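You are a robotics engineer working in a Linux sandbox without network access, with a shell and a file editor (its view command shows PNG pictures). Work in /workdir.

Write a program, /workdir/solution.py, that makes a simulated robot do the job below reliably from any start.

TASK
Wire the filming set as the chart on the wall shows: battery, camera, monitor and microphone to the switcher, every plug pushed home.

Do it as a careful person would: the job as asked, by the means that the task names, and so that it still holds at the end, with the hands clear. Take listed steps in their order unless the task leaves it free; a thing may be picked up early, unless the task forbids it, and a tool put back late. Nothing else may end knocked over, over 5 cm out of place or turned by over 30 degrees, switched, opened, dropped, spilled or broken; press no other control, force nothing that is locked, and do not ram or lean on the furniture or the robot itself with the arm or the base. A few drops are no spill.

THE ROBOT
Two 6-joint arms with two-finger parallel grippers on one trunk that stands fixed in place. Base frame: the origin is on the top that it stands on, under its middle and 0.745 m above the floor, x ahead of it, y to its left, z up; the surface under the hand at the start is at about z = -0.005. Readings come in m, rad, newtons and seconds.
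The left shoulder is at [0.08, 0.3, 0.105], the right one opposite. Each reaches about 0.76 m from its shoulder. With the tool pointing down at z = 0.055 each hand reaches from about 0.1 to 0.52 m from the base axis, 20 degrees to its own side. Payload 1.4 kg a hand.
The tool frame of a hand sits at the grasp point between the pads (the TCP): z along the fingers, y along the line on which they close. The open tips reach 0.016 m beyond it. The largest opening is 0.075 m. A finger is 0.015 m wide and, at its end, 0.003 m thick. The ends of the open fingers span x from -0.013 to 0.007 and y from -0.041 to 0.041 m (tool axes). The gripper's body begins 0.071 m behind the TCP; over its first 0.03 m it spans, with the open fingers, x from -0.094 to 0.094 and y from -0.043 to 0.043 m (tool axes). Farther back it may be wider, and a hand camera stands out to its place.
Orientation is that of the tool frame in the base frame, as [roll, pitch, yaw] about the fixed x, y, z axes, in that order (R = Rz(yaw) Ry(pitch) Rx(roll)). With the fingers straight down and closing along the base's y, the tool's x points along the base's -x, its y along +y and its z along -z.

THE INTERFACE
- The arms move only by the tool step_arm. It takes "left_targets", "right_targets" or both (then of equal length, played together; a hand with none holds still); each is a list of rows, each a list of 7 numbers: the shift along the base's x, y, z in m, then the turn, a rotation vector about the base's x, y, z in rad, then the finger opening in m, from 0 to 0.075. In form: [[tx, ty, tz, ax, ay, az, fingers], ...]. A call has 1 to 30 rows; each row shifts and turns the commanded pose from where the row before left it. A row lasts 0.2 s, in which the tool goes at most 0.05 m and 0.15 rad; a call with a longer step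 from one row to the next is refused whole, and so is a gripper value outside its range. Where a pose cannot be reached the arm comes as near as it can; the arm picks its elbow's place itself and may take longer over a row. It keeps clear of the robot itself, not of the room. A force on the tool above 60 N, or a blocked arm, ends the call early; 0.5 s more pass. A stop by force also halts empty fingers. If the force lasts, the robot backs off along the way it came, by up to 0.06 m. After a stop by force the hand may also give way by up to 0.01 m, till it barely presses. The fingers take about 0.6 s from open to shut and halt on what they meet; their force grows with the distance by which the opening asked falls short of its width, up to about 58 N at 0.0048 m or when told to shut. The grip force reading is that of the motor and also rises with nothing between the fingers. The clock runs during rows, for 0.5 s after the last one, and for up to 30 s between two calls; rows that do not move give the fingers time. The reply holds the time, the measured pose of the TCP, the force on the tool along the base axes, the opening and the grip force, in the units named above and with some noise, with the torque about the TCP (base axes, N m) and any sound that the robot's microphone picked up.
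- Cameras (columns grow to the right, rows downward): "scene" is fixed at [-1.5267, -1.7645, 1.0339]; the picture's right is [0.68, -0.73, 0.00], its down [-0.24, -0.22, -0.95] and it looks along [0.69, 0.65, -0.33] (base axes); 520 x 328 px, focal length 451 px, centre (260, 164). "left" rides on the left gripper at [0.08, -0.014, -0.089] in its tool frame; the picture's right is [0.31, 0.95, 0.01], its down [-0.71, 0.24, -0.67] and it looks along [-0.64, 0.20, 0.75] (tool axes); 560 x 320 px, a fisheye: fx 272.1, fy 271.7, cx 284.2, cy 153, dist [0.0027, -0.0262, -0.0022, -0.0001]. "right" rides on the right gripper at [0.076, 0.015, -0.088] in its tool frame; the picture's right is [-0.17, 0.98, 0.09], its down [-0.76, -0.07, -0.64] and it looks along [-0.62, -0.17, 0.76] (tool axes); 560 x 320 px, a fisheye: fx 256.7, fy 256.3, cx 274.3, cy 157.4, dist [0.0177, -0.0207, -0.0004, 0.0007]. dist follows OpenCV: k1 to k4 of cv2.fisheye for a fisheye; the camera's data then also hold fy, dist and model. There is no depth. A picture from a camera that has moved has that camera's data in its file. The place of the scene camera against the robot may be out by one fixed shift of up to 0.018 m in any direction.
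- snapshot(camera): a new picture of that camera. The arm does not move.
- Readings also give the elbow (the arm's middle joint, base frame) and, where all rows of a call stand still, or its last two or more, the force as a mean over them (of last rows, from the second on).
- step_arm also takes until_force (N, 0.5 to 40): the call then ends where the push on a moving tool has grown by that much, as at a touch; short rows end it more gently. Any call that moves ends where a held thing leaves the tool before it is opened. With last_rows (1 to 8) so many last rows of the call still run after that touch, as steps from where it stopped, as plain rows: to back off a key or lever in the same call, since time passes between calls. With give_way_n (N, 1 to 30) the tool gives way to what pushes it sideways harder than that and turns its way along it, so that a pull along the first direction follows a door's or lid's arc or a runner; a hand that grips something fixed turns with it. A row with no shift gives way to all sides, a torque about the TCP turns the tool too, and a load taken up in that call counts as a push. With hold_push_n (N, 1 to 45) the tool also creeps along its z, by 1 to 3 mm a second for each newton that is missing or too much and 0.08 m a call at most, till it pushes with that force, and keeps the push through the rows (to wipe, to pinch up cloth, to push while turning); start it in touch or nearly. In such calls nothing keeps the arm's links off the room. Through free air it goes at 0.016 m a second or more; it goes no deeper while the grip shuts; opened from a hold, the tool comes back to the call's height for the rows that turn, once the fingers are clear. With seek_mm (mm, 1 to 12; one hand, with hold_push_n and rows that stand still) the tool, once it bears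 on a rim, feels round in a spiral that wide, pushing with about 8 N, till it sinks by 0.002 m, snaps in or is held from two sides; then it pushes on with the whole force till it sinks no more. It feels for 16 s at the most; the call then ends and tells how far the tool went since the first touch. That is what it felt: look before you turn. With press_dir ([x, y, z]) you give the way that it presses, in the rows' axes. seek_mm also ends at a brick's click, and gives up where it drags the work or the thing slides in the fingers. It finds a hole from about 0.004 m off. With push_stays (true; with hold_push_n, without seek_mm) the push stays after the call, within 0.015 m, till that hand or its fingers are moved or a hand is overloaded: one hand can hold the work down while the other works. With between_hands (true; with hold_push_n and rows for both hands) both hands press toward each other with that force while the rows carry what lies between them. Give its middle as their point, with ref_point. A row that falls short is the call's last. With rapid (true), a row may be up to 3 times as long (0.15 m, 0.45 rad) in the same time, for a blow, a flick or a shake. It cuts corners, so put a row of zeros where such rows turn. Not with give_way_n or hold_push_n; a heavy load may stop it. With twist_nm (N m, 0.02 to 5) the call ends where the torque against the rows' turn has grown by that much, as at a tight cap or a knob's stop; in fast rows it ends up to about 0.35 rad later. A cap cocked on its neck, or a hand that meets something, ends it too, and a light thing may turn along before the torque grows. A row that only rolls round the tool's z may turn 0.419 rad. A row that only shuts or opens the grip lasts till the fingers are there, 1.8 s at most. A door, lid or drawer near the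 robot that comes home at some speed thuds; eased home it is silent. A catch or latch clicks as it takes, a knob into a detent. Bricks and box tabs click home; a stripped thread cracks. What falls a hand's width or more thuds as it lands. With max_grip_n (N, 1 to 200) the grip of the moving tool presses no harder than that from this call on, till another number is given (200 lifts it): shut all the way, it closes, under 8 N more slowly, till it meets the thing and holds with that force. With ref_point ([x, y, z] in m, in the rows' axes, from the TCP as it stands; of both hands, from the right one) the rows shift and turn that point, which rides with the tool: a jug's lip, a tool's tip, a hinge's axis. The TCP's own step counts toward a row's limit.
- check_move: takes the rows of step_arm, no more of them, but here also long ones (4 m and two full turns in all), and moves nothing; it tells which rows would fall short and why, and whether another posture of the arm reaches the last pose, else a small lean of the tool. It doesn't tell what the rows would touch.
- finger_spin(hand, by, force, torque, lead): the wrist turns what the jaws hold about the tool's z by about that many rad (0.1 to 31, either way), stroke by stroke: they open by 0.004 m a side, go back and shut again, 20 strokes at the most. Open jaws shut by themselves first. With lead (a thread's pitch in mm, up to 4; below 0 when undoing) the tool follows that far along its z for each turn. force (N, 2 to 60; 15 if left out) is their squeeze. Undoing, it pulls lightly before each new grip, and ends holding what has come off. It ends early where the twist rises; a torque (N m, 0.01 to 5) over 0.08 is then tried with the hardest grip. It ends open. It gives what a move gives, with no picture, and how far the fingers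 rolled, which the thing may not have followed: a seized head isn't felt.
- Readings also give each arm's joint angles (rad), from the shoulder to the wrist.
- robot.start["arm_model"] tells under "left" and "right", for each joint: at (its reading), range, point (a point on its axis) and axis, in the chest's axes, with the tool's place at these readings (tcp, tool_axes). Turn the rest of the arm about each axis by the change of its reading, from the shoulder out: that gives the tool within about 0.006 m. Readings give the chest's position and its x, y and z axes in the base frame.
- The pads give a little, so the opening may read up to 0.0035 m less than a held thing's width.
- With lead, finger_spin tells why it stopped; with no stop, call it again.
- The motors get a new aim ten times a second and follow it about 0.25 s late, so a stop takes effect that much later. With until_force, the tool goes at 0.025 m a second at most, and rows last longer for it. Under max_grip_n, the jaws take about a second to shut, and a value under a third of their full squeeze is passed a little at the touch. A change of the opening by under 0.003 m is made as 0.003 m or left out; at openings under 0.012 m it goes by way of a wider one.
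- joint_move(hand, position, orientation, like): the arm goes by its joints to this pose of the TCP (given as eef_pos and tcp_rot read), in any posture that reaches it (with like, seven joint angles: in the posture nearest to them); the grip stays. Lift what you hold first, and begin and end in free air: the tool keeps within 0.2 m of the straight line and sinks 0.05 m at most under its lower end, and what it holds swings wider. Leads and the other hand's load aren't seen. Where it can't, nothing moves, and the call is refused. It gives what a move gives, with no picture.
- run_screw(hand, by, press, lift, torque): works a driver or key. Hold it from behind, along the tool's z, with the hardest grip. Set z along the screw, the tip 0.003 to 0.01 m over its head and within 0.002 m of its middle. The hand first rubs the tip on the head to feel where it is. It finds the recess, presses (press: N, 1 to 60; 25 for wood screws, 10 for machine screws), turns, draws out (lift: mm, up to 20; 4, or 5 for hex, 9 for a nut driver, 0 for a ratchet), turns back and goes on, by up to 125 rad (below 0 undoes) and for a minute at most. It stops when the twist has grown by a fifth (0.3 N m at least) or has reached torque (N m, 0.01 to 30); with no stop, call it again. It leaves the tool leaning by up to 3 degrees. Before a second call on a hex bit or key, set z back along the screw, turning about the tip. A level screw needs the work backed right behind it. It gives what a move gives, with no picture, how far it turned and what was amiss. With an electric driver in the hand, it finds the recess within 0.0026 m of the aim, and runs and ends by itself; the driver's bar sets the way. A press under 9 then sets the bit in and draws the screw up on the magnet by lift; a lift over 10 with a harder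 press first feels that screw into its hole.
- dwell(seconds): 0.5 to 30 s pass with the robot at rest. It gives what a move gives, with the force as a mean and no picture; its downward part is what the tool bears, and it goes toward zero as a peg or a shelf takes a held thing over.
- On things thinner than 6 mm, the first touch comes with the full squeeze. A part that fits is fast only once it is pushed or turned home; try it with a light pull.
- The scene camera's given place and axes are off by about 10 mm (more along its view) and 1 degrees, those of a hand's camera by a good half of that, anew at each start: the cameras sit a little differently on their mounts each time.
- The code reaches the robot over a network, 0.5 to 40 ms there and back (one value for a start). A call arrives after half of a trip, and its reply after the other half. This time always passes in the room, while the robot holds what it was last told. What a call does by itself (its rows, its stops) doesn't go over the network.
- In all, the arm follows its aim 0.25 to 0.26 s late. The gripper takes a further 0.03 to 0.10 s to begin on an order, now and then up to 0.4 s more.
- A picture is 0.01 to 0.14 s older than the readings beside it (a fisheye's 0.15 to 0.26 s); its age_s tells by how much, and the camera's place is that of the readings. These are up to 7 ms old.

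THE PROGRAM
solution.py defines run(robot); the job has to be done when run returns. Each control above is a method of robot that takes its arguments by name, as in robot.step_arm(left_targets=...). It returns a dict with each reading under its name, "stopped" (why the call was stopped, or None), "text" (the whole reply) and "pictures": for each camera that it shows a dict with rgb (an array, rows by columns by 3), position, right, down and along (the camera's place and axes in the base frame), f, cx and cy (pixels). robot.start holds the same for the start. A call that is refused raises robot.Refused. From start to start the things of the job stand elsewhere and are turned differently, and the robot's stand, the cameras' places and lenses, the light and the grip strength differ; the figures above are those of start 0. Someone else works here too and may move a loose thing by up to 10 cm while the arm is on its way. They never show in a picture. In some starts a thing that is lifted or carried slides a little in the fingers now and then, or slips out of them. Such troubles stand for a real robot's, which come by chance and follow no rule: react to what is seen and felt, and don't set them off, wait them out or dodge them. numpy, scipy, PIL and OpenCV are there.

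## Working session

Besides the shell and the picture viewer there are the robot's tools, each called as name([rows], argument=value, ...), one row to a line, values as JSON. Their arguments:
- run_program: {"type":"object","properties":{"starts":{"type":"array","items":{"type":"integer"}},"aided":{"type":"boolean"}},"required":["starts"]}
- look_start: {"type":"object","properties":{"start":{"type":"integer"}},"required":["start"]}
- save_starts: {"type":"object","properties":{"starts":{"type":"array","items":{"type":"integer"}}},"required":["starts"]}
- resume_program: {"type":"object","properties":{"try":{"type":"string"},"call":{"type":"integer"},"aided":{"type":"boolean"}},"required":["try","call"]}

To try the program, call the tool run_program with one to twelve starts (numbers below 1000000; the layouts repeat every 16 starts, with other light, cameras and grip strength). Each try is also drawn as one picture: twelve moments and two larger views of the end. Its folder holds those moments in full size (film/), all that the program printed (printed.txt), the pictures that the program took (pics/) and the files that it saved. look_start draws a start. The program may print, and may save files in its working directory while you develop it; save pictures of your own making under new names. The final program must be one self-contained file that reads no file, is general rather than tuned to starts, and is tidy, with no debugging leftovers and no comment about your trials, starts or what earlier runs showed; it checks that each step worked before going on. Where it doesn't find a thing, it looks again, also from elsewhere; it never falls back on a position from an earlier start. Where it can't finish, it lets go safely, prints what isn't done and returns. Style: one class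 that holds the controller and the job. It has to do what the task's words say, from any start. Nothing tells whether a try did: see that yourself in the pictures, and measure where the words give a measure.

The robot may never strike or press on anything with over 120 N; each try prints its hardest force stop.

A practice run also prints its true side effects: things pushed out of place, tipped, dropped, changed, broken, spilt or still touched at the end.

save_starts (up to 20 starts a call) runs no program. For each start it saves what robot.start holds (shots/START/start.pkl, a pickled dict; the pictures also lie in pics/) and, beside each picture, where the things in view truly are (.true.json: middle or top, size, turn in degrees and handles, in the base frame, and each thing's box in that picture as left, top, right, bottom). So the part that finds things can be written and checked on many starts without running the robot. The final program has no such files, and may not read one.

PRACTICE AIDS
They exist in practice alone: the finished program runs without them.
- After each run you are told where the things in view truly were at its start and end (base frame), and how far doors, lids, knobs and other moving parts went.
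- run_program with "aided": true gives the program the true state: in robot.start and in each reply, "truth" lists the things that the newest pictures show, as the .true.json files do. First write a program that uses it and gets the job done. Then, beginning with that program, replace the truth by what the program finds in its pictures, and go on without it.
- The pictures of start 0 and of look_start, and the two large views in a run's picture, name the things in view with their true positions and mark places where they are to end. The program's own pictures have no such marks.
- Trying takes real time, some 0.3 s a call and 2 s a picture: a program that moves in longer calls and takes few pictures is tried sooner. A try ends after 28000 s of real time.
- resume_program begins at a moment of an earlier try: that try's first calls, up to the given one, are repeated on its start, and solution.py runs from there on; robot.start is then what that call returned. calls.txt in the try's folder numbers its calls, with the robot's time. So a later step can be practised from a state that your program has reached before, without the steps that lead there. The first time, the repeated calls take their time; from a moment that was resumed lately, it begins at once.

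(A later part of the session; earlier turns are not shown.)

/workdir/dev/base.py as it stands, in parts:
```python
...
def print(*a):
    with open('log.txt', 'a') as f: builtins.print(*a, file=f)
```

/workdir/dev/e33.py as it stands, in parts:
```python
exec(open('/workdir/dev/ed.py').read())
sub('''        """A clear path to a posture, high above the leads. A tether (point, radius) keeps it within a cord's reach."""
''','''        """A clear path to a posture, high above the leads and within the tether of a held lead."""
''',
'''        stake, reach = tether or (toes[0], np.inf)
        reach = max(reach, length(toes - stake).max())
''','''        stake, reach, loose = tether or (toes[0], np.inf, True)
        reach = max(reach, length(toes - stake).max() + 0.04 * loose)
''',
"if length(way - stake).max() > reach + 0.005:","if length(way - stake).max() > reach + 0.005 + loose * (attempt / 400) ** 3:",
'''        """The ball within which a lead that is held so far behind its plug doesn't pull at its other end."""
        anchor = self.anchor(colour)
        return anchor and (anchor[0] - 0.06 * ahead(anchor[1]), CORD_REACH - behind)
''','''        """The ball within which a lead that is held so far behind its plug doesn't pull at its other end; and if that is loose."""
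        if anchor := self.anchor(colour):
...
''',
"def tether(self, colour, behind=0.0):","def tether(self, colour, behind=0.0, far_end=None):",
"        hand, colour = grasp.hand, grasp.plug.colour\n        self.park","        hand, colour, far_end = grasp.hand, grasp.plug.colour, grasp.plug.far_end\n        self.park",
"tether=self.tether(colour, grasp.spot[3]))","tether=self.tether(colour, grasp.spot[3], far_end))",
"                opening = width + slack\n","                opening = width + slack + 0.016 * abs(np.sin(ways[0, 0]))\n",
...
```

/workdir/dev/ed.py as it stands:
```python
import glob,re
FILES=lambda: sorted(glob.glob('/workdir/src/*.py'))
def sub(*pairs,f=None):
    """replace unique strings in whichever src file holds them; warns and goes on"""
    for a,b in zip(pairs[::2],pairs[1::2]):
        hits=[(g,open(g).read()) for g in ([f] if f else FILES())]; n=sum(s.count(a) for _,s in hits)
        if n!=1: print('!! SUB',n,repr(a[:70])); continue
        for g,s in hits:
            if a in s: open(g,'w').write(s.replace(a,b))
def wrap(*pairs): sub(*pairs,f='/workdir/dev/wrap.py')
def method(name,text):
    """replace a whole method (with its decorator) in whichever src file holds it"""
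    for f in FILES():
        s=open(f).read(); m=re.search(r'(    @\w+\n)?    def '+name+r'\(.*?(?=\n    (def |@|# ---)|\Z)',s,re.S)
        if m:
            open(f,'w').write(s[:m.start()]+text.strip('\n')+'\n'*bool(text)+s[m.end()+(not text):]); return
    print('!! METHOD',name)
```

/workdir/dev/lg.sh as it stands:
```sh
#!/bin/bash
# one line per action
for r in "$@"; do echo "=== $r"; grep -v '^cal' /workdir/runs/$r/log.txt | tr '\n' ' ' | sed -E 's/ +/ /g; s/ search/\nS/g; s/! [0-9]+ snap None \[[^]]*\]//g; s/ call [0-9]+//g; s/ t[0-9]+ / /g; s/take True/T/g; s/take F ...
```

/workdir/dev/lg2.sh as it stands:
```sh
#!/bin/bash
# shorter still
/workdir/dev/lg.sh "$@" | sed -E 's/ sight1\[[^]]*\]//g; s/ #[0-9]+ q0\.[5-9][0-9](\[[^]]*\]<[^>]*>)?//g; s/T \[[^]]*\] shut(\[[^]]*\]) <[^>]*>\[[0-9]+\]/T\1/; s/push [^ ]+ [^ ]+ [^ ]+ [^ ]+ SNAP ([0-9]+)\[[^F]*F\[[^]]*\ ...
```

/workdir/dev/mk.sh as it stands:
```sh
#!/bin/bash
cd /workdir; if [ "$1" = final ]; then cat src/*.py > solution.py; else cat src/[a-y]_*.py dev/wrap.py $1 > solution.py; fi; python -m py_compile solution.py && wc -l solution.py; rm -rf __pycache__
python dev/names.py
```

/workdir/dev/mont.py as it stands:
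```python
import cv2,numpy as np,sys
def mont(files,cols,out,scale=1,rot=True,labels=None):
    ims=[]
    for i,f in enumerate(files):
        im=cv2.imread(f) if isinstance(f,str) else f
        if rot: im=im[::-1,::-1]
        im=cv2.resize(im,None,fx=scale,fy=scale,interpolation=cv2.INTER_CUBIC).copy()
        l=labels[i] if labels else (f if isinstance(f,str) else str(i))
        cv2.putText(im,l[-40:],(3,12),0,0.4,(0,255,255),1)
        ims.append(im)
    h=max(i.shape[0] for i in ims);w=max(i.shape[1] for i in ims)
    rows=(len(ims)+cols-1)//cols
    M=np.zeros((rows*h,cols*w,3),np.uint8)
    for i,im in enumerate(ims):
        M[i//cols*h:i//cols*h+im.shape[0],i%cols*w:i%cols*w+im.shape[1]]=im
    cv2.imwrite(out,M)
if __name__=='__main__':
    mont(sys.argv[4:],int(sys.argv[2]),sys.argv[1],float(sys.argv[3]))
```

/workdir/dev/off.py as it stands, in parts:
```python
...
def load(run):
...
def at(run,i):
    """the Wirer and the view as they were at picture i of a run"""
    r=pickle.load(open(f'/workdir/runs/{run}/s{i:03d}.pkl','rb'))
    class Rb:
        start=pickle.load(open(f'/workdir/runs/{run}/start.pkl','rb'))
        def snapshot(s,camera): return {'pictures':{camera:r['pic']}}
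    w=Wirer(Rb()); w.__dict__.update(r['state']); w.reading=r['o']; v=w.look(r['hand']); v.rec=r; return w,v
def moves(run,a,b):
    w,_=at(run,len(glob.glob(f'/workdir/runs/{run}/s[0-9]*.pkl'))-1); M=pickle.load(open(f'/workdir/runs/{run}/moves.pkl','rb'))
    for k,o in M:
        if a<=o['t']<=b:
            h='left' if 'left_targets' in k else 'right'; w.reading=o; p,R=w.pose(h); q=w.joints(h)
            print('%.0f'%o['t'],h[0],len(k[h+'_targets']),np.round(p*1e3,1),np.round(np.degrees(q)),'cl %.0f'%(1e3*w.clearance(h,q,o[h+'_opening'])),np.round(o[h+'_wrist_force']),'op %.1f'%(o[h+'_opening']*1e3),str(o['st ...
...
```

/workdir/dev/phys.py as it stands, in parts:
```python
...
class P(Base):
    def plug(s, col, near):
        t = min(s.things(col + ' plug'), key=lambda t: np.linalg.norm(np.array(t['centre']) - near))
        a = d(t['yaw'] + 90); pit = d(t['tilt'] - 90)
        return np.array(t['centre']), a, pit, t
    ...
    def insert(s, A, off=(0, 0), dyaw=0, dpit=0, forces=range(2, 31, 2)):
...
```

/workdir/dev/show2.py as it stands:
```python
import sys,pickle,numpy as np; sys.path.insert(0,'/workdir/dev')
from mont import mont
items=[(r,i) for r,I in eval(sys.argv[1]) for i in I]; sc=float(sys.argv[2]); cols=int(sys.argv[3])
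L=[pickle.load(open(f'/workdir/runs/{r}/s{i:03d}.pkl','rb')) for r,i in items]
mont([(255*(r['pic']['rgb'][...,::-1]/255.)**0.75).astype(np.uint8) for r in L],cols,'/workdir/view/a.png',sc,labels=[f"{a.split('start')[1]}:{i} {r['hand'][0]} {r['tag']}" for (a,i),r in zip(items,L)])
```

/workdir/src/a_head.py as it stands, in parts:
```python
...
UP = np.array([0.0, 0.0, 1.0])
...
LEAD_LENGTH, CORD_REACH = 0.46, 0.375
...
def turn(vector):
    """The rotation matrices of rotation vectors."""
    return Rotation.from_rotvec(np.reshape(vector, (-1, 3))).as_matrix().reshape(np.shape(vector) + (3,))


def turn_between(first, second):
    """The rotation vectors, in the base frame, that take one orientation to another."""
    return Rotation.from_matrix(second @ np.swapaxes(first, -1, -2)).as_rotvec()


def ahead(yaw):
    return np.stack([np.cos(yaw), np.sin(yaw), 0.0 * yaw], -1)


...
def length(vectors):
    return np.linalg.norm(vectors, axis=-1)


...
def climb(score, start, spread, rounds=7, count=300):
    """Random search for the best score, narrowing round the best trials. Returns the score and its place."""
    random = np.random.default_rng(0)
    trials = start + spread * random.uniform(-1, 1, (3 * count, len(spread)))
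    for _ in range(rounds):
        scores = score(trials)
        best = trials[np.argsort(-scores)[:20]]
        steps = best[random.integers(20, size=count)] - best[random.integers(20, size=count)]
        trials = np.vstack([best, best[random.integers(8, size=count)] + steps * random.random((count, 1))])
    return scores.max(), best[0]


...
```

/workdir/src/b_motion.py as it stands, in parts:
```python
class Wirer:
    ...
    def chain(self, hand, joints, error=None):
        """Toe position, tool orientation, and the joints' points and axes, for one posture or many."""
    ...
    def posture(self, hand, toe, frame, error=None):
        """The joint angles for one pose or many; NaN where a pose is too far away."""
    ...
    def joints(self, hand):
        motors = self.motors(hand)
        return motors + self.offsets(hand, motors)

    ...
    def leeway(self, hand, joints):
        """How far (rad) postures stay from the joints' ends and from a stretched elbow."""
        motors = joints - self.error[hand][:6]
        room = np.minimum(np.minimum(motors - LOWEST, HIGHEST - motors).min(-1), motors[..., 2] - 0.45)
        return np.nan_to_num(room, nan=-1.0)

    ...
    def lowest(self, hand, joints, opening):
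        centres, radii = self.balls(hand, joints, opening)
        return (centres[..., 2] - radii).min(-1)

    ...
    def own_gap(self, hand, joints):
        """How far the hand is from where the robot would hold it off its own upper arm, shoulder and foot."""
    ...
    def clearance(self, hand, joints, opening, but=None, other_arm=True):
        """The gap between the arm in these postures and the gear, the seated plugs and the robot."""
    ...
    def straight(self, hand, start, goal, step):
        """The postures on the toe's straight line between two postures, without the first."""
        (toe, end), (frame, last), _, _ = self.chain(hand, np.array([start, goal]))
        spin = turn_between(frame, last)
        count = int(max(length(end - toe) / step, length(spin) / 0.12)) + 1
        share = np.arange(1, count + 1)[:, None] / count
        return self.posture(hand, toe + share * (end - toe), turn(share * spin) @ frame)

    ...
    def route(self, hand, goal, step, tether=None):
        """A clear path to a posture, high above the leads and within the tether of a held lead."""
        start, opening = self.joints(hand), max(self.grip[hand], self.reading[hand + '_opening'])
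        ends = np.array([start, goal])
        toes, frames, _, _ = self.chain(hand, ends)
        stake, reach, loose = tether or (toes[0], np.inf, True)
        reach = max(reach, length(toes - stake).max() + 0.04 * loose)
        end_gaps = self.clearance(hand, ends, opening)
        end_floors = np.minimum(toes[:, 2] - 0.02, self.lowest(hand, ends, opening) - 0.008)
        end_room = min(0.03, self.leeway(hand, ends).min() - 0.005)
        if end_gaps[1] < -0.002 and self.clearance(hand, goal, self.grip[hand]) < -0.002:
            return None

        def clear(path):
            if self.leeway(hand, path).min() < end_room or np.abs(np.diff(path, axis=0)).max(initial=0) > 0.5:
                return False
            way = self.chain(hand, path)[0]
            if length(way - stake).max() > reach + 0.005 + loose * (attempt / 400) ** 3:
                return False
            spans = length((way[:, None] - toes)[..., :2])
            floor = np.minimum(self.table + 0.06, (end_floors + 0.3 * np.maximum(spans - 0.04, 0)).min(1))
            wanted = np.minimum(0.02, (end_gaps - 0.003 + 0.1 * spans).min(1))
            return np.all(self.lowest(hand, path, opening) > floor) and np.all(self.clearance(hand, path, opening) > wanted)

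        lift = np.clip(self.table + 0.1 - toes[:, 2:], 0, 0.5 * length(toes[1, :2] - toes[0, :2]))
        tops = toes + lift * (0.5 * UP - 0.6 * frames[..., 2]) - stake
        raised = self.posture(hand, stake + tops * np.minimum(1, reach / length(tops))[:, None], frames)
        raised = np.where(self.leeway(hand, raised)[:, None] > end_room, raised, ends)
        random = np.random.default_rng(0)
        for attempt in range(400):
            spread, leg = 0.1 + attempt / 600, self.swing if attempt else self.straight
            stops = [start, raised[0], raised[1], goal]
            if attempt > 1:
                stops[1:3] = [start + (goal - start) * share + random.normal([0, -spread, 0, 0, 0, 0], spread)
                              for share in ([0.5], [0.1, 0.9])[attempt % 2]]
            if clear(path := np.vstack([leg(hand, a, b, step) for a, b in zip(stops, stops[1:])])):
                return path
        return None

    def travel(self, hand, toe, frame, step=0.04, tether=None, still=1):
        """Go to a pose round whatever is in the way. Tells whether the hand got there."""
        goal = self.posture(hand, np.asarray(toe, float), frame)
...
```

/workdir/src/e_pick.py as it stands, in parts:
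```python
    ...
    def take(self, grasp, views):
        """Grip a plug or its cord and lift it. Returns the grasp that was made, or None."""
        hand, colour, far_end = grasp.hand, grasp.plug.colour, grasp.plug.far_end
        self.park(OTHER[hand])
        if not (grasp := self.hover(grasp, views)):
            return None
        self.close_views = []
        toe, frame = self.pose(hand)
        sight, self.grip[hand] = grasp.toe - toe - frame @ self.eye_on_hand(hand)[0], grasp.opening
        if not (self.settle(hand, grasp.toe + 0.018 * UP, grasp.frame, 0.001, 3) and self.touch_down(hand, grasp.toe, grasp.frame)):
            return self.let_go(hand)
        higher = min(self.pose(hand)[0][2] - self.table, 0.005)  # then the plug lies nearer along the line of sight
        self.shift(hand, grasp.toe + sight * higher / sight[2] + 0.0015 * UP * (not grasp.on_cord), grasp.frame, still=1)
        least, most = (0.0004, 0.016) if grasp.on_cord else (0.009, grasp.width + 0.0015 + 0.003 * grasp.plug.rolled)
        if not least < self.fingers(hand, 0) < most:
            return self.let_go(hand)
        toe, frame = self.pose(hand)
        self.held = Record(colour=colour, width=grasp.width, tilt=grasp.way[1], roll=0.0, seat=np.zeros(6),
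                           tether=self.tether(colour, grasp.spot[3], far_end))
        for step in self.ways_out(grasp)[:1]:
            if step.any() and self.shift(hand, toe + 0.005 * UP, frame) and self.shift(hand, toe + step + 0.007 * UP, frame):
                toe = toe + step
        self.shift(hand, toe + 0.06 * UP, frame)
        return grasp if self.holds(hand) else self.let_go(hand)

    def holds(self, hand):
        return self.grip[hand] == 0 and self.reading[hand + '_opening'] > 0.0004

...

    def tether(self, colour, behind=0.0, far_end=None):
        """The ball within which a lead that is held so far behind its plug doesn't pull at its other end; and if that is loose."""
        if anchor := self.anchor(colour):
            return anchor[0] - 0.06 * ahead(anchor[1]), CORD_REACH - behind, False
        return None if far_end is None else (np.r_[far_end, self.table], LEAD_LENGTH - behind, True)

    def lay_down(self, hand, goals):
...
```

```bash
cd /workdir && cat > dev/t68.py <<'E'
import sys; sys.path.insert(0,'/workdir/dev')
from off import *
for run,a,far in (('043_start89',92,[.153,.102]),('043_start57',72,[.2,.1]),('043_start73',102,[.192,.085])):
    u,v=at(run,a); ta=v.rec['o']['t']; w,v2=at(run,a+1); tb=v2.rec['o']['t']; M=pickle.load(open(f'/workdir/runs/{run}/moves.pkl','rb')); goal=w.joints('right')
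    w.reading=[o for k,o in M if o['t']<tb-.5][-1]; 
    for teth in (None,w.tether('yellow',0,np.array(far))):
        t=time.time(); P=w.chain('right',w.route('right',goal,.03,teth))[0]; print(run,'%.1fs'%(time.time()-t),'max %.0f'%(1e3*length(P-np.r_[far,0]).max()),' '.join('%d,%d,%d'%tuple(p*100) for p in P[::2]))
E
python dev/t68.py
```

```text
043_start89 0.1s max 657 20,-33,7 18,-32,12 18,-33,13 19,-35,15 19,-38,16 20,-42,17 20,-47,18 19,-52,19 19,-50,14 19,-48,10 19,-45,7
043_start89 0.4s max 593 22,-33,6 23,-33,9 24,-34,13 24,-35,17 24,-36,21 23,-36,25 22,-36,29 20,-35,33 20,-37,33 21,-40,28 21,-43,24 21,-45,19 20,-45,15 20,-45,11 19,-44,7
043_start57 0.1s max 660 25,-31,7 23,-31,11 22,-32,13 22,-35,15 23,-38,16 23,-42,17 22,-47,18 21,-53,19 20,-51,14 20,-48,10 20,-45,7
043_start57 0.2s max 544 24,-32,6 23,-34,10 21,-36,14 19,-38,17 17,-38,21 19,-41,17 20,-42,12 20,-43,8
043_start73 0.1s max 636 22,-34,7 20,-33,12 20,-35,13 21,-37,15 21,-40,16 22,-44,17 21,-49,19 21,-51,17 21,-49,12 21,-46,8 21,-42,6
043_start73 0.2s max 520 22,-35,6 20,-36,9 19,-36,12 18,-37,16 17,-38,19 17,-39,18 19,-41,14 20,-42,10 21,-42,6
```

```bash
cd /workdir && cat > dev/e34.py <<'E'
exec(open('/workdir/dev/ed.py').read())
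sub('''        """A clear path to a posture, high above the leads and within the tether of a held lead."""
''','''        """A clear path to a posture, high above the leads. A tether (point, radius) keeps it within a cord's reach."""
''',
'''        stake, reach, loose = tether or (toes[0], np.inf, True)
        reach = max(reach, length(toes - stake).max() + 0.04 * loose)
''','''        stake, reach = tether or (toes[0], np.inf)
        reach = max(reach, length(toes - stake).max())
''',
"reach + 0.005 + loose * (attempt / 400) ** 3:","reach + 0.005:",
'''        """The ball within which a lead that is held so far behind its plug doesn't pull at its other end; and if that is loose."""
        if anchor := self.anchor(colour):
            return anchor[0] - 0.06 * ahead(anchor[1]), CORD_REACH - behind, False
        return None if far_end is None else (np.r_[far_end, self.table], LEAD_LENGTH - behind, True)
''','''        """The ball within which a lead that is held so far behind its plug doesn't pull at its other end."""
        anchor = self.anchor(colour)
        return anchor and (anchor[0] - 0.06 * ahead(anchor[1]), CORD_REACH - behind)
''',
"def tether(self, colour, behind=0.0, far_end=None):","def tether(self, colour, behind=0.0):",
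"        hand, colour, far_end = grasp.hand, grasp.plug.colour, grasp.plug.far_end\n","        hand, colour = grasp.hand, grasp.plug.colour\n",
"tether=self.tether(colour, grasp.spot[3], far_end))","tether=self.tether(colour, grasp.spot[3]))",
"        random = np.random.default_rng(0)\n        for attempt in range(400):","        random, found = np.random.default_rng(0), []\n        for attempt in range(400):",
'''zip(stops, stops[1:])])):
                return path
        return None
''','''zip(stops, stops[1:])])):
                found.append(path)
                if not attempt or len(found) > 12 * self.holds(hand):  # a detour drags a held lead along
                    break
        return min(found, key=lambda path: length(np.diff(self.chain(hand, path)[0], axis=0)).sum(), default=None)
''')
E
python dev/e34.py; sed -i "s/for teth in (None,w.tether('yellow',0,np.array(far))):/for teth in (None,):/" dev/t68.py; python dev/t68.py
cat > dev/t69.py <<'E'
import sys; sys.path.insert(0,'/workdir/dev')
from off import *
run,a='043_start89',92
w,v2=at(run,a+1); tb=v2.rec['o']['t']; M=pickle.load(open(f'/workdir/runs/{run}/moves.pkl','rb')); goal=w.joints('right'); h='right'
w.reading=[o for k,o in M if o['t']<tb-.5][-1]; p=np.vstack([w.joints(h),w.straight(h,w.joints(h),goal,.03)])
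print(np.round(w.chain(h,p)[0]*1e3).T); print(np.round(np.degrees(w.leeway(h,p))),np.round(1e3*(w.lowest(h,p,.013)-w.table)),np.round(1e3*w.clearance(h,p,.013)),np.round(1e3*w.own_gap(h,p)),sep='\n')
E
python dev/t69.py
```

```text
043_start89 1.0s max 657 20,-33,7 18,-32,12 18,-33,13 19,-35,15 19,-38,16 20,-42,17 20,-47,18 19,-52,19 19,-50,14 19,-48,10 19,-45,7
043_start57 0.8s max 543 24,-33,7 22,-36,11 19,-38,15 18,-39,15 18,-39,13 18,-40,11 18,-41,10 19,-41,8 20,-43,6
043_start73 0.8s max 520 23,-36,6 23,-39,10 22,-38,11 21,-38,12 20,-38,12 20,-39,13 20,-40,14 21,-41,15 21,-41,12 21,-42,8 21,-42,6
[[ 215.  213.  211.  209.  207.  205.  203.  201.  199.  196.  194.  192.]
 [-335. -345. -354. -363. -373. -382. -391. -401. -410. -419. -429. -438.]
 [  52.   53.   54.   55.   56.   57.   58.   59.   60.   61.   62.   63.]]
[22. 28. 29. 27. 27. 28. 30. 33. 29. 24. 18. 11.]
[59. 59. 60. 60. 61. 61. 62. 62. 62. 63. 63. 64.]
[ 22.  22.  27.  17.   4. -15. -27. -24.  -8.  12.  35.  47.]
[ 22.  22.  27.  24.   4. -15. -27. -24.  -8.  12.  35.  57.]
```

```bash
cd /workdir && cat > dev/e35.py <<'E'
exec(open('/workdir/dev/ed.py').read())
sub('''            if attempt > 1:
                stops[1:3] =''','''            if 1 < attempt < 40 * self.holds(hand):
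                middle = toes.mean(0) + random.normal(0.04 * UP, 0.04)
                stops[1:3] = [np.nan_to_num(self.posture(hand, middle, turn(turn_between(*frames) / 2) @ frames[0]))]
            elif attempt > 1:
                stops[1:3] =''',"len(found) > 12 * self.holds(hand)","len(found) > 5 * self.holds(hand)")
E
python dev/e35.py; python dev/t68.py; sed -n '/def route/,/def travel/p' src/b_motion.py | tail -24
```

```text
043_start89 0.6s max 559 22,-33,6 23,-32,8 24,-31,10 24,-31,14 22,-34,15 20,-37,16 17,-39,18 14,-41,20 16,-42,17 16,-43,14 17,-43,12 18,-43,9 18,-43,7
043_start57 0.5s max 543 24,-32,6 22,-32,8 21,-33,11 19,-33,14 19,-34,14 20,-37,12 20,-39,10 20,-42,7
043_start73 0.4s max 536 22,-35,5 21,-36,6 21,-37,8 21,-40,10 21,-43,13 20,-43,10 20,-43,8 21,-42,7
            wanted = np.minimum(0.02, (end_gaps - 0.003 + 0.1 * spans).min(1))
            return np.all(self.lowest(hand, path, opening) > floor) and np.all(self.clearance(hand, path, opening) > wanted)

        lift = np.clip(self.table + 0.1 - toes[:, 2:], 0, 0.5 * length(toes[1, :2] - toes[0, :2]))
        tops = toes + lift * (0.5 * UP - 0.6 * frames[..., 2]) - stake
        raised = self.posture(hand, stake + tops * np.minimum(1, reach / length(tops))[:, None], frames)
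        raised = np.where(self.leeway(hand, raised)[:, None] > end_room, raised, ends)
        random, found = np.random.default_rng(0), []
        for attempt in range(400):
            spread, leg = 0.1 + attempt / 600, self.swing if attempt else self.straight
            stops = [start, raised[0], raised[1], goal]
            if 1 < attempt < 40 * self.holds(hand):
                middle = toes.mean(0) + random.normal(0.04 * UP, 0.04)
                stops[1:3] = [np.nan_to_num(self.posture(hand, middle, turn(turn_between(*frames) / 2) @ frames[0]))]
            elif attempt > 1:
                stops[1:3] = [start + (goal - start) * share + random.normal([0, -spread, 0, 0, 0, 0], spread)
                              for share in ([0.5], [0.1, 0.9])[attempt % 2]]
            if clear(path := np.vstack([leg(hand, a, b, step) for a, b in zip(stops, stops[1:])])):
                found.append(path)
                if not attempt or len(found) > 5 * self.holds(hand):  # a detour drags a held lead along
                    break
        return min(found, key=lambda path: length(np.diff(self.chain(hand, path)[0], axis=0)).sum(), default=None)

    def travel(self, hand, toe, frame, step=0.04, tether=None, still=1):
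```

```bash
cd /workdir && sed -i 's/if not attempt or len(found) > 5/if attempt < 2 or len(found) > 5/' src/b_motion.py && dev/mk.sh && OMP_NUM_THREADS=1 timeout 500 python dev/mock.py 027_start6 60 8 2>&1 | tail -3 | cut -c1-200
```

```text
1968 solution.py
 search #59 w[338 -262]<-110>0.98 w[431 172]<72>0.93 r[230 330]<114>1.02 r[248 -94]<-95>1.00 b[461 36]<-7>0.15 y[147 251]<120>0.96 y[153 -187]<-96>0.9
DO call 174 #59 t0 right blue [363 54] <-19> way <0 32> cord10? haul [155 57]<-180> cost 6.6
mock took 125 s
```

run_program(starts=[57,73,89,121,137,65,70,71], aided=true)

```text
start 57: the program ran to its end; ended at 1196 s after 660 calls; force stops 0; side effects: none; picture: runs/044_start57/film.png
truly, at the start (base frame, m): yellow lead middle [0.141, -0.156, -0.005]; yellow plug middle [0.15, 0.074, -0.001], turned -10.0 degrees; yellow plug middle [0.15, -0.387, -0.001], turned 178.0 degrees; red lead middle [0.24, 0.115, -0.005]; red plug middle [0.272, 0.33, -0.001], turned -8.0 degrees; red plug middle [0.199, -0.09, -0.001], turned 134.0 degrees; white lead middle [0.264, -0.008, -0.005]; white plug middle [0.298, 0.209, -0.001], turned -10.0 degrees; white plug middle [0.251, -0.23, -0.001], turned 178.0 degrees; blue lead middle [0.32, -0.016, -0.005]; blue plug middle [0.403, 0.188, -0.001], turned -29.0 degrees; blue plug middle [0.273, -0.233, -0.001], turned 171.0 degrees; battery middle [0.512, 0.287, 0.071], turned -65.0 degrees; monitor middle [0.392, -0.303, 0.095], turned -105.0 degrees; small fountain tier middle [0.448, 0.389, 0.008], turned -82.0 degrees; microphone middle [0.299, -0.421, 0.104], turned -157.0 degrees
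truly, at the end (base frame, m): yellow lead middle [0.231, -0.269, 0.028]; yellow plug middle [0.363, -0.135, 0.036], turned 75.0 degrees; yellow plug middle [0.277, -0.438, 0.036], turned 85.0 degrees; red lead middle [0.284, 0.072, 0.012]; red plug middle [0.399, 0.14, 0.036], turned -101.0 degrees; red plug middle [0.376, -0.047, 0.036], turned -107.0 degrees; white lead middle [0.313, 0.175, 0.012]; white plug middle [0.426, 0.262, 0.036], turned -102.0 degrees; white plug middle [0.399, 0.037, 0.036], turned -105.0 degrees; blue lead middle [0.236, -0.157, 0.01]; blue plug middle [0.364, -0.09, 0.035], turned -105.0 degrees; blue plug middle [0.312, -0.282, 0.035], turned -106.0 degrees; microphone middle [0.348, -0.442, 0.104], turned -93.0 degrees; monitor middle [0.392, -0.304, 0.095], turned -105.0 degrees; small fountain tier middle [0.448, 0.389, 0.008], turned -82.0 degrees; large fountain tier middle [0.459, 0.529, 0.011], turned -130.0 degrees

start 73: the program ran to its end; ended at 1541 s after 906 calls; force stops 0; side effects: none; picture: runs/044_start73/film.png
truly, at the start (base frame, m): yellow lead middle [0.141, -0.154, -0.005]; yellow plug middle [0.155, 0.069, -0.001], turned -19.0 degrees; yellow plug middle [0.145, -0.381, -0.001], turned 169.0 degrees; red lead middle [0.238, 0.115, -0.005]; red plug middle [0.271, 0.326, -0.001], turned -14.0 degrees; red plug middle [0.193, -0.082, -0.001], turned 125.0 degrees; white lead middle [0.264, -0.007, -0.005]; white plug middle [0.3, 0.21, -0.001], turned -11.0 degrees; white plug middle [0.251, -0.229, -0.001], turned 178.0 degrees; blue lead middle [0.318, -0.016, -0.005]; blue plug middle [0.402, 0.188, -0.001], turned -28.0 degrees; blue plug middle [0.273, -0.234,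 -0.001], turned 172.0 degrees; battery middle [0.512, 0.287, 0.071], turned -65.0 degrees; monitor middle [0.392, -0.303, 0.095], turned -105.0 degrees; small fountain tier middle [0.448, 0.389, 0.008], turned -82.0 degrees; microphone middle [0.299, -0.421, 0.104], turned -157.0 degrees
truly, at the end (base frame, m): yellow lead middle [0.234, -0.267, 0.025]; yellow plug middle [0.363, -0.135, 0.036], turned -105.0 degrees; yellow plug middle [0.277, -0.444, 0.036], turned -97.0 degrees; red lead middle [0.3, 0.079, 0.01]; red plug middle [0.426, 0.143, 0.035], turned -102.0 degrees; red plug middle [0.376, -0.046, 0.035], turned -109.0 degrees; white lead middle [0.326, 0.194, 0.015]; white plug middle [0.437, 0.263, 0.036], turned -104.0 degrees; white plug middle [0.399, 0.036, 0.036], turned -105.0 degrees; blue lead middle [0.239, -0.151, 0.012]; blue plug middle [0.365, -0.09, 0.036], turned -106.0 degrees; blue plug middle [0.313, -0.282, 0.035], turned -104.0 degrees; microphone middle [0.349, -0.455, 0.104], turned -98.0 degrees; monitor middle [0.393, -0.303, 0.095], turned -105.0 degrees; small fountain tier middle [0.448, 0.389, 0.008], turned -82.0 degrees; large fountain tier middle [0.459, 0.529, 0.011], turned -130.0 degrees

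start 89: the program ran to its end; ended at 1061 s after 584 calls; force stops 0; side effects: none; picture: runs/044_start89/film.png
truly, at the start (base frame, m): yellow lead middle [0.138, -0.156, -0.005]; yellow plug middle [0.144, -0.38, -0.001], turned 168.0 degrees; red lead middle [0.229, 0.111, -0.005]; red plug middle [0.266, 0.307, -0.001], turned -28.0 degrees; red plug middle [0.184, -0.065, -0.001], turned 107.0 degrees; white lead middle [0.263, -0.008, -0.004]; white plug middle [0.302, 0.207, -0.001], turned -15.0 degrees; white plug middle [0.25, -0.23, -0.001], turned 175.0 degrees; blue lead middle [0.316, -0.02, -0.005]; blue plug middle [0.401, 0.184, -0.001], turned -26.0 degrees; blue plug middle [0.273, -0.237, -0.001], turned 172.0 degrees; battery middle [0.512, 0.287, 0.071], turned -65.0 degrees; monitor middle [0.392, -0.303, 0.095], turned -105.0 degrees; small fountain tier middle [0.448, 0.389, 0.008], turned -82.0 degrees; microphone middle [0.299, -0.421, 0.104], turned -157.0 degrees; camera middle [0.481, 0.125, 0.07], turned -100.0 degrees
truly, at the end (base frame, m): yellow lead middle [0.238, -0.27, 0.027]; yellow plug middle [0.277, -0.441, 0.036], turned 82.0 degrees; red lead middle [0.297, 0.074, 0.012]; red plug middle [0.422, 0.137, 0.036], turned -100.0 degrees; white lead middle [0.33, 0.179, 0.012]; white plug middle [0.458, 0.26, 0.036], turned -104.0 degrees; white plug middle [0.399, 0.038, 0.036], turned -105.0 degrees; blue lead middle [0.237, -0.158, 0.01]; blue plug middle [0.313, -0.282, 0.035], turned -104.0 degrees; microphone middle [0.35, -0.451, 0.104], turned -98.0 degrees; monitor middle [0.393, -0.303, 0.095], turned -105.0 degrees; small fountain tier middle [0.448, 0.389, 0.008], turned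 -82.0 degrees; large fountain tier middle [0.459, 0.529, 0.011], turned -130.0 degrees; battery middle [0.538, 0.239, 0.071], turned -105.0 degrees

start 121: the program ran to its end; ended at 1649 s after 820 calls; force stops 0; side effects: none; picture: runs/044_start121/film.png
truly, at the start (base frame, m): yellow lead middle [0.138, -0.156, -0.005]; yellow plug middle [0.16, 0.058, -0.001], turned -31.0 degrees; yellow plug middle [0.144, -0.38, -0.001], turned 169.0 degrees; red lead middle [0.224, 0.107, -0.005]; red plug middle [0.267, 0.294, -0.001], turned -36.0 degrees; red plug middle [0.184, -0.064, -0.001], turned 105.0 degrees; white lead middle [0.263, -0.007, -0.003]; white plug middle [0.303, 0.202, -0.001], turned -22.0 degrees; white plug middle [0.25, -0.226, -0.001], turned 167.0 degrees; blue lead middle [0.318, -0.017, -0.005]; blue plug middle [0.401, 0.187, -0.001], turned -28.0 degrees; blue plug middle [0.273, -0.234, -0.001], turned 170.0 degrees; battery middle [0.512, 0.287, 0.071], turned -65.0 degrees; monitor middle [0.392, -0.303, 0.095], turned -105.0 degrees; small fountain tier middle [0.448, 0.389, 0.008], turned -82.0 degrees; microphone middle [0.299, -0.421, 0.104], turned -157.0 degrees
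truly, at the end (base frame, m): yellow lead middle [0.229, -0.263, 0.021]; yellow plug middle [0.363, -0.135, 0.036], turned -105.0 degrees; yellow plug middle [0.273, -0.433, 0.036], turned -98.0 degrees; red lead middle [0.237, -0.155, 0.011]; red plug middle [0.363, -0.09, 0.036], turned -103.0 degrees; red plug middle [0.312, -0.281, 0.035], turned -105.0 degrees; white lead middle [0.309, 0.171, 0.012]; white plug middle [0.423, 0.255, 0.036], turned -102.0 degrees; white plug middle [0.397, 0.037, 0.035], turned -104.0 degrees; blue lead middle [0.281, 0.068, 0.013]; blue plug middle [0.4, 0.14, 0.036], turned -100.0 degrees; blue plug middle [0.375, -0.048, 0.036], turned -105.0 degrees; microphone middle [0.345, -0.444, 0.104], turned -98.0 degrees; monitor middle [0.392, -0.303, 0.095], turned -105.0 degrees; small fountain tier middle [0.448, 0.389, 0.008], turned -82.0 degrees; battery middle [0.504, 0.237, 0.071], turned -103.0 degrees

start 137: the program ran to its end; ended at 1106 s after 625 calls; force stops 0; side effects: none; picture: runs/044_start137/film.png
truly, at the start (base frame, m): yellow lead middle [0.142, -0.154, -0.005]; yellow plug middle [0.155, 0.07, -0.001], turned -18.0 degrees; yellow plug middle [0.144, -0.38, -0.001], turned 168.0 degrees; red lead middle [0.23, 0.111, -0.005]; red plug middle [0.275, 0.307, -0.001], turned -29.0 degrees; red plug middle [0.185, -0.071, -0.001], turned 113.0 degrees; white lead middle [0.264, -0.008, -0.005]; white plug middle [0.302, 0.209, -0.001], turned -11.0 degrees; white plug middle [0.25, -0.23, -0.001], turned 179.0 degrees; blue lead middle [0.318, -0.017, -0.005]; blue plug middle [0.402, 0.187, -0.001], turned -27.0 degrees; blue plug middle [0.273, -0.234, -0.001], turned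 173.0 degrees; battery middle [0.512, 0.287, 0.071], turned -65.0 degrees; monitor middle [0.392, -0.303, 0.095], turned -105.0 degrees; small fountain tier middle [0.448, 0.389, 0.008], turned -82.0 degrees; microphone middle [0.299, -0.421, 0.104], turned -157.0 degrees
truly, at the end (base frame, m): yellow lead middle [0.23, -0.264, 0.027]; yellow plug middle [0.362, -0.134, 0.036], turned 75.0 degrees; yellow plug middle [0.279, -0.44, 0.036], turned 76.0 degrees; red lead middle [0.3, 0.078, 0.012]; red plug middle [0.427, 0.143, 0.036], turned -102.0 degrees; red plug middle [0.376, -0.047, 0.036], turned -105.0 degrees; white lead middle [0.331, 0.179, 0.012]; white plug middle [0.458, 0.259, 0.036], turned -104.0 degrees; white plug middle [0.399, 0.037, 0.036], turned -105.0 degrees; blue lead middle [0.236, -0.157, 0.011]; blue plug middle [0.364, -0.09, 0.036], turned -105.0 degrees; blue plug middle [0.313, -0.282, 0.035], turned -105.0 degrees; microphone middle [0.351, -0.456, 0.104], turned -102.0 degrees; monitor middle [0.393, -0.304, 0.095], turned -105.0 degrees; small fountain tier middle [0.448, 0.389, 0.008], turned -82.0 degrees; large fountain tier middle [0.459, 0.529, 0.011], turned -130.0 degrees

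start 65: the program ran to its end; ended at 1140 s after 636 calls; force stops 0; side effects: none; picture: runs/044_start65/film.png
truly, at the start (base frame, m): yellow lead middle [0.181, -0.128, 0.0]; yellow plug middle [0.184, -0.359, 0.003], turned 175.0 degrees; red lead middle [0.312, -0.186, 0.002]; red plug middle [0.352, 0.022, 0.003], turned -26.0 degrees; red plug middle [0.295, -0.388, 0.003], turned 166.0 degrees; white lead middle [0.231, -0.223, 0.0]; white plug middle [0.232, -0.006, 0.003], turned -12.0 degrees; white plug middle [0.208, -0.438, 0.003], turned 158.0 degrees; blue lead middle [0.309, -0.051, 0.001]; blue plug middle [0.297, 0.169, 0.003], turned 10.0 degrees; blue plug middle [0.335, -0.27, 0.005], turned -170.0 degrees; battery middle [0.421, 0.296, 0.072], turned -85.0 degrees; monitor middle [0.436, -0.314, 0.095], turned -93.0 degrees; fountain crown middle [0.385, 0.392, 0.011], turned -83.0 degrees; camera middle [0.45, 0.133, 0.071], turned -69.0 degrees; small fountain tier middle [0.277, 0.394, 0.012], turned -71.0 degrees
truly, at the end (base frame, m): yellow lead middle [0.271, -0.285, 0.019]; yellow plug middle [0.38, -0.151, 0.039], turned -93.0 degrees; yellow plug middle [0.361, -0.438, 0.038], turned -94.0 degrees; red lead middle [0.268, -0.201, 0.015]; red plug middle [0.372, -0.109, 0.038], turned -94.0 degrees; red plug middle [0.357, -0.309, 0.038], turned -95.0 degrees; white lead middle [0.276, 0.149, 0.017]; white plug middle [0.369, 0.271, 0.038], turned -93.0 degrees; white plug middle [0.379, 0.017, 0.038], turned -94.0 degrees; blue lead middle [0.266, 0.021, 0.015]; blue plug middle [0.376, 0.1, 0.038], turned -92.0 degrees; blue plug middle [0.375, -0.067, 0.038], turned -93.0 degrees; small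 fountain tier middle [0.277, 0.394, 0.012], turned -71.0 degrees; large fountain tier middle [0.278, 0.526, 0.015], turned -87.0 degrees; fountain crown middle [0.385, 0.392, 0.011], turned -83.0 degrees; microphone middle [0.429, -0.442, 0.103], turned -93.0 degrees

start 70: the program ran to its end; ended at 978 s after 543 calls; force stops 0; side effects: none; picture: runs/044_start70/film.png
truly, at the start (base frame, m): yellow lead middle [0.182, 0.026, -0.005]; yellow plug middle [0.153, -0.202, -0.001], turned 172.0 degrees; red lead middle [0.284, 0.115, -0.005]; red plug middle [0.232, 0.325, -0.002], turned 26.0 degrees; red plug middle [0.25, -0.094, -0.002], turned 166.0 degrees; white lead middle [0.391, -0.056, -0.004]; white plug middle [0.43, 0.158, -0.001], turned -13.0 degrees; white plug middle [0.34, -0.261, -0.001], turned 156.0 degrees; blue lead middle [0.364, 0.134, -0.005]; blue plug middle [0.349, 0.348, -0.002], turned -23.0 degrees; blue plug middle [0.374, -0.086, -0.002], turned 175.0 degrees; camera middle [0.502, 0.28, 0.068], turned -96.0 degrees; microphone middle [0.462, -0.332, 0.101], turned -93.0 degrees; battery middle [0.533, 0.409, 0.069], turned -74.0 degrees; monitor middle [0.472, -0.172, 0.093], turned -103.0 degrees; switcher middle [0.495, 0.066, 0.033], turned -96.0 degrees
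truly, at the end (base frame, m): yellow lead middle [0.332, -0.151, 0.025]; yellow plug middle [0.434, 0.007, 0.035], turned -97.0 degrees; yellow plug middle [0.394, -0.326, 0.035], turned -94.0 degrees; red lead middle [0.311, -0.029, 0.011]; red plug middle [0.428, 0.051, 0.034], turned -97.0 degrees; red plug middle [0.401, -0.16, 0.034], turned -100.0 degrees; white lead middle [0.354, 0.306, 0.013]; white plug middle [0.467, 0.402, 0.035], turned -94.0 degrees; white plug middle [0.442, 0.179, 0.034], turned -97.0 degrees; blue lead middle [0.336, 0.197, 0.011]; blue plug middle [0.455, 0.285, 0.034], turned -98.0 degrees; blue plug middle [0.433, 0.094, 0.034], turned -96.0 degrees; microphone middle [0.464, -0.331, 0.101], turned -94.0 degrees; monitor middle [0.482, -0.174, 0.093], turned -99.0 degrees; camera middle [0.535, 0.276, 0.068], turned -96.0 degrees; battery middle [0.548, 0.395, 0.069], turned -95.0 degrees

start 71: the program ran to its end; ended at 984 s after 584 calls; force stops 0; side effects: none; picture: runs/044_start71/film.png
truly, at the start (base frame, m): yellow lead middle [0.193, -0.011, 0.0]; yellow plug middle [0.184, 0.214, 0.004], turned 19.0 degrees; yellow plug middle [0.146, -0.232, 0.004], turned 177.0 degrees; red lead middle [0.346, -0.015, 0.001]; red plug middle [0.289, 0.153, 0.004], turned -15.0 degrees; red plug middle [0.411, -0.205, 0.004], turned 169.0 degrees; white lead middle [0.281, -0.137, 0.001]; white plug middle [0.309, 0.077, 0.005], turned -18.0 degrees; white plug middle [0.295, -0.357, 0.004], turned -178.0 degrees; blue lead middle [0.327, -0.026, 0.002]; blue plug middle [0.333, 0.175, 0.004], turned 25.0 degrees; blue plug middle [0.33, -0.241, 0.004], turned -169.0 degrees; battery middle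 [0.41, 0.288, 0.071], turned -85.0 degrees; monitor middle [0.507, -0.263, 0.094], turned -87.0 degrees; camera middle [0.471, 0.163, 0.07], turned -93.0 degrees; small fountain tier middle [0.345, 0.403, 0.013], turned -98.0 degrees
truly, at the end (base frame, m): yellow lead middle [0.359, -0.276, 0.031]; yellow plug middle [0.436, -0.108, 0.039], turned 93.0 degrees; yellow plug middle [0.454, -0.432, 0.039], turned 93.0 degrees; red lead middle [0.318, 0.064, 0.016]; red plug middle [0.411, 0.157, 0.039], turned -89.0 degrees; red plug middle [0.422, -0.027, 0.039], turned -86.0 degrees; white lead middle [0.306, 0.16, 0.017]; white plug middle [0.406, 0.266, 0.039], turned -87.0 degrees; white plug middle [0.417, 0.055, 0.038], turned -87.0 degrees; blue lead middle [0.34, -0.143, 0.02]; blue plug middle [0.424, -0.067, 0.038], turned -88.0 degrees; blue plug middle [0.435, -0.267, 0.038], turned -87.0 degrees; small fountain tier middle [0.345, 0.403, 0.013], turned -98.0 degrees; large fountain tier middle [0.238, 0.599, 0.016], turned -34.0 degrees; fountain crown middle [0.467, 0.446, 0.011], turned -91.0 degrees; battery middle [0.482, 0.271, 0.071], turned -87.0 degrees
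```

```bash
cd /workdir && cp -r src keep/src044 && for r in 73 121; do dev/lg2.sh 044_start$r | sed -E 's/NO TRAVEL #[0-9]+ \w+ \[[^]]*\] \[[^]]*\] <[^>]*> at \[[^]]*\] /NT /g; s/! [0-9]+ stopped in row [0-9]+ \w+ hand: the arm was blocked( measure)? \[[^]]*\]/BLK/g; s/(NT look_at )+/NT /g' | cut -c1-200 ; echo; done
```

```text
=== 044_start73

S #26 DO STAND battery [-149 346]<38> [-153 343]<0> shut[11.8] ~ battery [512 287 25] [506 246 -13] LF bat1
S #31 DO STAND microphone [-168 -295]<-53> [-144 -366]<-0> shut[36.0] NT ~ microphone [299 -421 -67] [335 -443 -10] LF mic1
S #36 left blue [358 119] <50> <0 32> cord8 lay [283 249]<62> c16.0 F [0.2 1.2 1.3] shut[0.2] -
S #41 right blue [347 107] <49> <0 32> cord10 lay [240 129]<135> c15.9 T[2.2] -
S #46 left red [272 328] <75> <0 43> camera c21.2 T[20.4] SNAP20 SEATED ~ camera [481 125 -10] [507 123 -15]
S #50 r[194 -102]<-132>0.97 left red [194 -102] <-132> <0 37> IN 2 c0.7 T[20.0] SNAP14 SEATED
S #57 right blue [287 -197] <-103> <-180 3> lay [230 -340]<-74> c20.0 T[20.0] -
S #62 right blue [225 -336] <-83> <0 32> monitor c16.4 T[20.4] SNAP18 SEATED
S #66 b[251 105]<72>0.96 LF cam1 left blue [224 30] <60> <-180 3> cord8 lay [297 23]<74> c5.4 T[2.4] -
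S #70 b[355 97]<53>0.98 right blue [355 97] <53> <0 37> OUT c0.7 T[20.4] SNAP12 SEATED
S #77 left white [240 217] <98> <0 3> lay [320 240]<40> c19.9 T[12.8] -
S #82 left white [327 249] <56> <0 43> battery c13.7 T[12.8] SNAP14 SEATED ~ battery [506 246 -13] [517 244 -14]
S #87 w[233 -48]<-79>0.89 left white [233 -48] <-79> <0 37> 12 V c0.7 T[13.6] BACK20 BLK BLK push [-0.5 -3.3 -2.5]<-6 -3> 22[-11.7 6.9 -3.5][-7.3 4.1 -5.5]<-4 -3>F[-1 1 -1] after [-5.1 2.3 -3.8] true 
S #121 w[423 75]<38>0.76 left white [361 60] <-22> <0 32> cord7 lay [290 103]<-64> c5.2 T[2.0] -
S #123 w[334 73]<21>0.93 right white [334 73] <21> <0 37> 12 V c1.7 T[13.0] SNAP14 SEATED
S #130 y[146 -373]<-101>0.99 y[150 61]<70>0.98 left yellow [160 -215] <-85> <0 32> cord16 haul [298 -149]<22> c5.6 T[2.2] -
S #133 y[154 87]<120>0.97 y[212 -299]<-149>0.92 right yellow [212 -299] <-149> <32 3> haul [141 -478]<-113> c9.5 T[12.8] -
S #137 y[181 -39]<95>1.00 y[137 -480]<-111>0.96 right yellow [181 -39] <95> <0 37> MIC c5.8 T[12.8] SNAP14 SEATED
S #143 y[139 -432]<-88>0.98 right yellow [139 -432] <-88> <0 3> haul [198 -423]<0> c5.7 T[12.8] -
S #147 y[194 -430]<-82>0.99 right yellow [194 -430] <-82> <0 32> microphone c1.3 T[12.6] BLK ! 873 stopped in row 11 right hand: the arm was blocked hand on something outside; the comma [push, push, p

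=== 044_start121
 NT look_at
S #32 DO STAND battery [-145 350]<38> [-151 340]<0> shut[11.8] ~ battery [512 287 25] [504 237 -13] LF bat1 NT look_at
S #43 DO STAND microphone [-170 -291]<-54> [-149 -351]<-1> shut[36.2] NT ~ microphone [299 -421 -67] [328 -438 -11] LF mic1
S #48 left white [304 205] <67> <0 43> battery c13.7 T[12.7] SNAP6 SEATED
S #52 w[251 -79]<-84>0.96 LF bat1 left white [251 -79] <-84> <0 37> 12 V c0.7 T[12.7] SNAP8 SEATED
S #62 right blue [269 -235] <-94> <-180 3> lay [230 -340]<-75> c11.9 T[20.3] -
S #73 right blue [325 35] <55> <0 32> monitor c10.6 F -
S #85 right blue [227 -338] <-83> <0 32> monitor c12.5 F -
S #97 right blue [227 -339] <-83> <0 32> monitor c14.9 F -
S #109 right blue [227 -336] <-85> <-180 3> lay [200 -380]<-100> c16.8 T[20.5] -
S #120 left blue [327 4] <73> <-180 3> cord4 lay [270 286]<60> c16.9 T[2.5] BACK40 -
S #127 left blue [221 -118] <-94> <0 37> IN 2 c23.3 T[20.0] SNAP6 SEATED
S #131 b[293 320]<70>0.98 LF batswi1 left blue [285 282] <82> <0 3> cord4 lay [209 241]<104> c4.5 T[4.3] -
S #136 b[204 288]<87>0.99 left blue [204 288] <87> <0 3> lay [320 320]<53> c6.5 T[20.0] -
S #138 b[327 329]<60>0.97 LF batswi1 left blue [327 329] <60> <0 43> camera c0.7 T[20.3] SNAP6 SEATED
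S #148 right red [179 -67] <-155> <-180 3> lay [260 -280]<-58> c25.9 T[20.5] -
S #153 right red [258 -279] <-77> <0 32> monitor c14.9 T[20.3] BLK ! 559 snap stopped in row 11 right hand: the arm was blocked measure [push, push, press, press] SNAP26 SEATED
S #157 r[225 113]<85>0.96 LF cam2 left red [207 16] <73> <-180 3> cord10 lay [186 -79]<99> c6.8 T[2.5] BACK10 -
S #162 r[168 13]<86>1.00 right red [168 13] <86> <0 37> OUT c0.8 T[20.0] SNAP4 SEATED
S #169 y[153 51]<62>0.97 y[146 -378]<-93>0.92 left yellow [135 -219] <-89> <0 32> cord16 haul [273 -153]<22> c6.4 T[2.0] -
S #174 y[157 93]<118>1.00 y[194 -313]<-128>0.90 right yellow [194 -313] <-128> <-180 3> lay [230 -340]<-73> c4.8 T[12.7] -
S #178 y[157 95]<119>0.99 y[227 -340]<-83>0.94 right yellow [227 -340] <-83> <0 32> microphone c0.6 T[12.7] ROLL SNAP12 SEATED ~ microphone [328 -438 -11] [345 -444 -8]
S #185 y[150 -57]<72>1.00 left yellow [150 -57] <72> <-180 3> lay [290 -120]<38> c5.5 T[12.7] NT lay_down -
S #190 y[150 -58]<75>0.99 right yellow [150 -58] <75> <0 3> lay [260 -120]<72> c8.0 T[12.7] -
S #194 y[262 -112]<50>1.00 right yellow [262 -112] <50> <0 37> MIC c1.0 T[12.7] SNAP12 SEATED END seated 8 calls 820 pics 197 t 1649 real 2454 
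```

```bash
cd /workdir && sed -n '/search #7[0-3] /,/#109 t/p' runs/044_start121/log.txt | cut -c1-250; python dev/show2.py "[('044_start121',[73,74,85,86]),('044_start73',[87,88,89,90])]" 0.66 4
```

```text
 search #73 r[266 295]<54>0.99 r[180 -66]<-157>0.99 b[351 83]<67>1.00 b[325 35]<55>0.82 y[152 46]<59>1.00 y[147 -371]<-100>0.97
DO call 249 #73 t555 right blue [325 35] <55> way <0 32>  ('monitor', 'VIDEO') cost 10.6
  take False  None
  ==> -
 search #85 r[267 297]<48>0.99 r[181 -66]<-156>0.99 b[350 83]<65>0.99 b[227 -338]<-83>0.85 y[151 45]<58>0.99 y[146 -371]<-100>0.97
DO call 275 #85 t634 right blue [227 -338] <-83> way <0 32>  ('monitor', 'VIDEO') cost 12.5
  take False  None
  ==> -
 search #97 r[267 298]<46>0.99 r[181 -66]<-156>0.98 b[351 83]<61>0.99 b[227 -339]<-83>0.90 y[152 45]<60>0.99 y[147 -371]<-100>0.96
DO call 301 #97 t713 right blue [227 -339] <-83> way <0 32>  ('monitor', 'VIDEO') cost 14.9
  take False  None
  ==> -
 search #109 r[268 292]<52>1.00 r[180 -66]<-157>0.99 b[350 83]<61>0.99 b[227 -336]<-85>0.84 y[152 45]<60>0.98 y[146 -371]<-101>0.95
DO call 327 #109 t794 right blue [227 -336] <-85> way <-180 3>  lay [200 -380]<-100> cost 16.8
```

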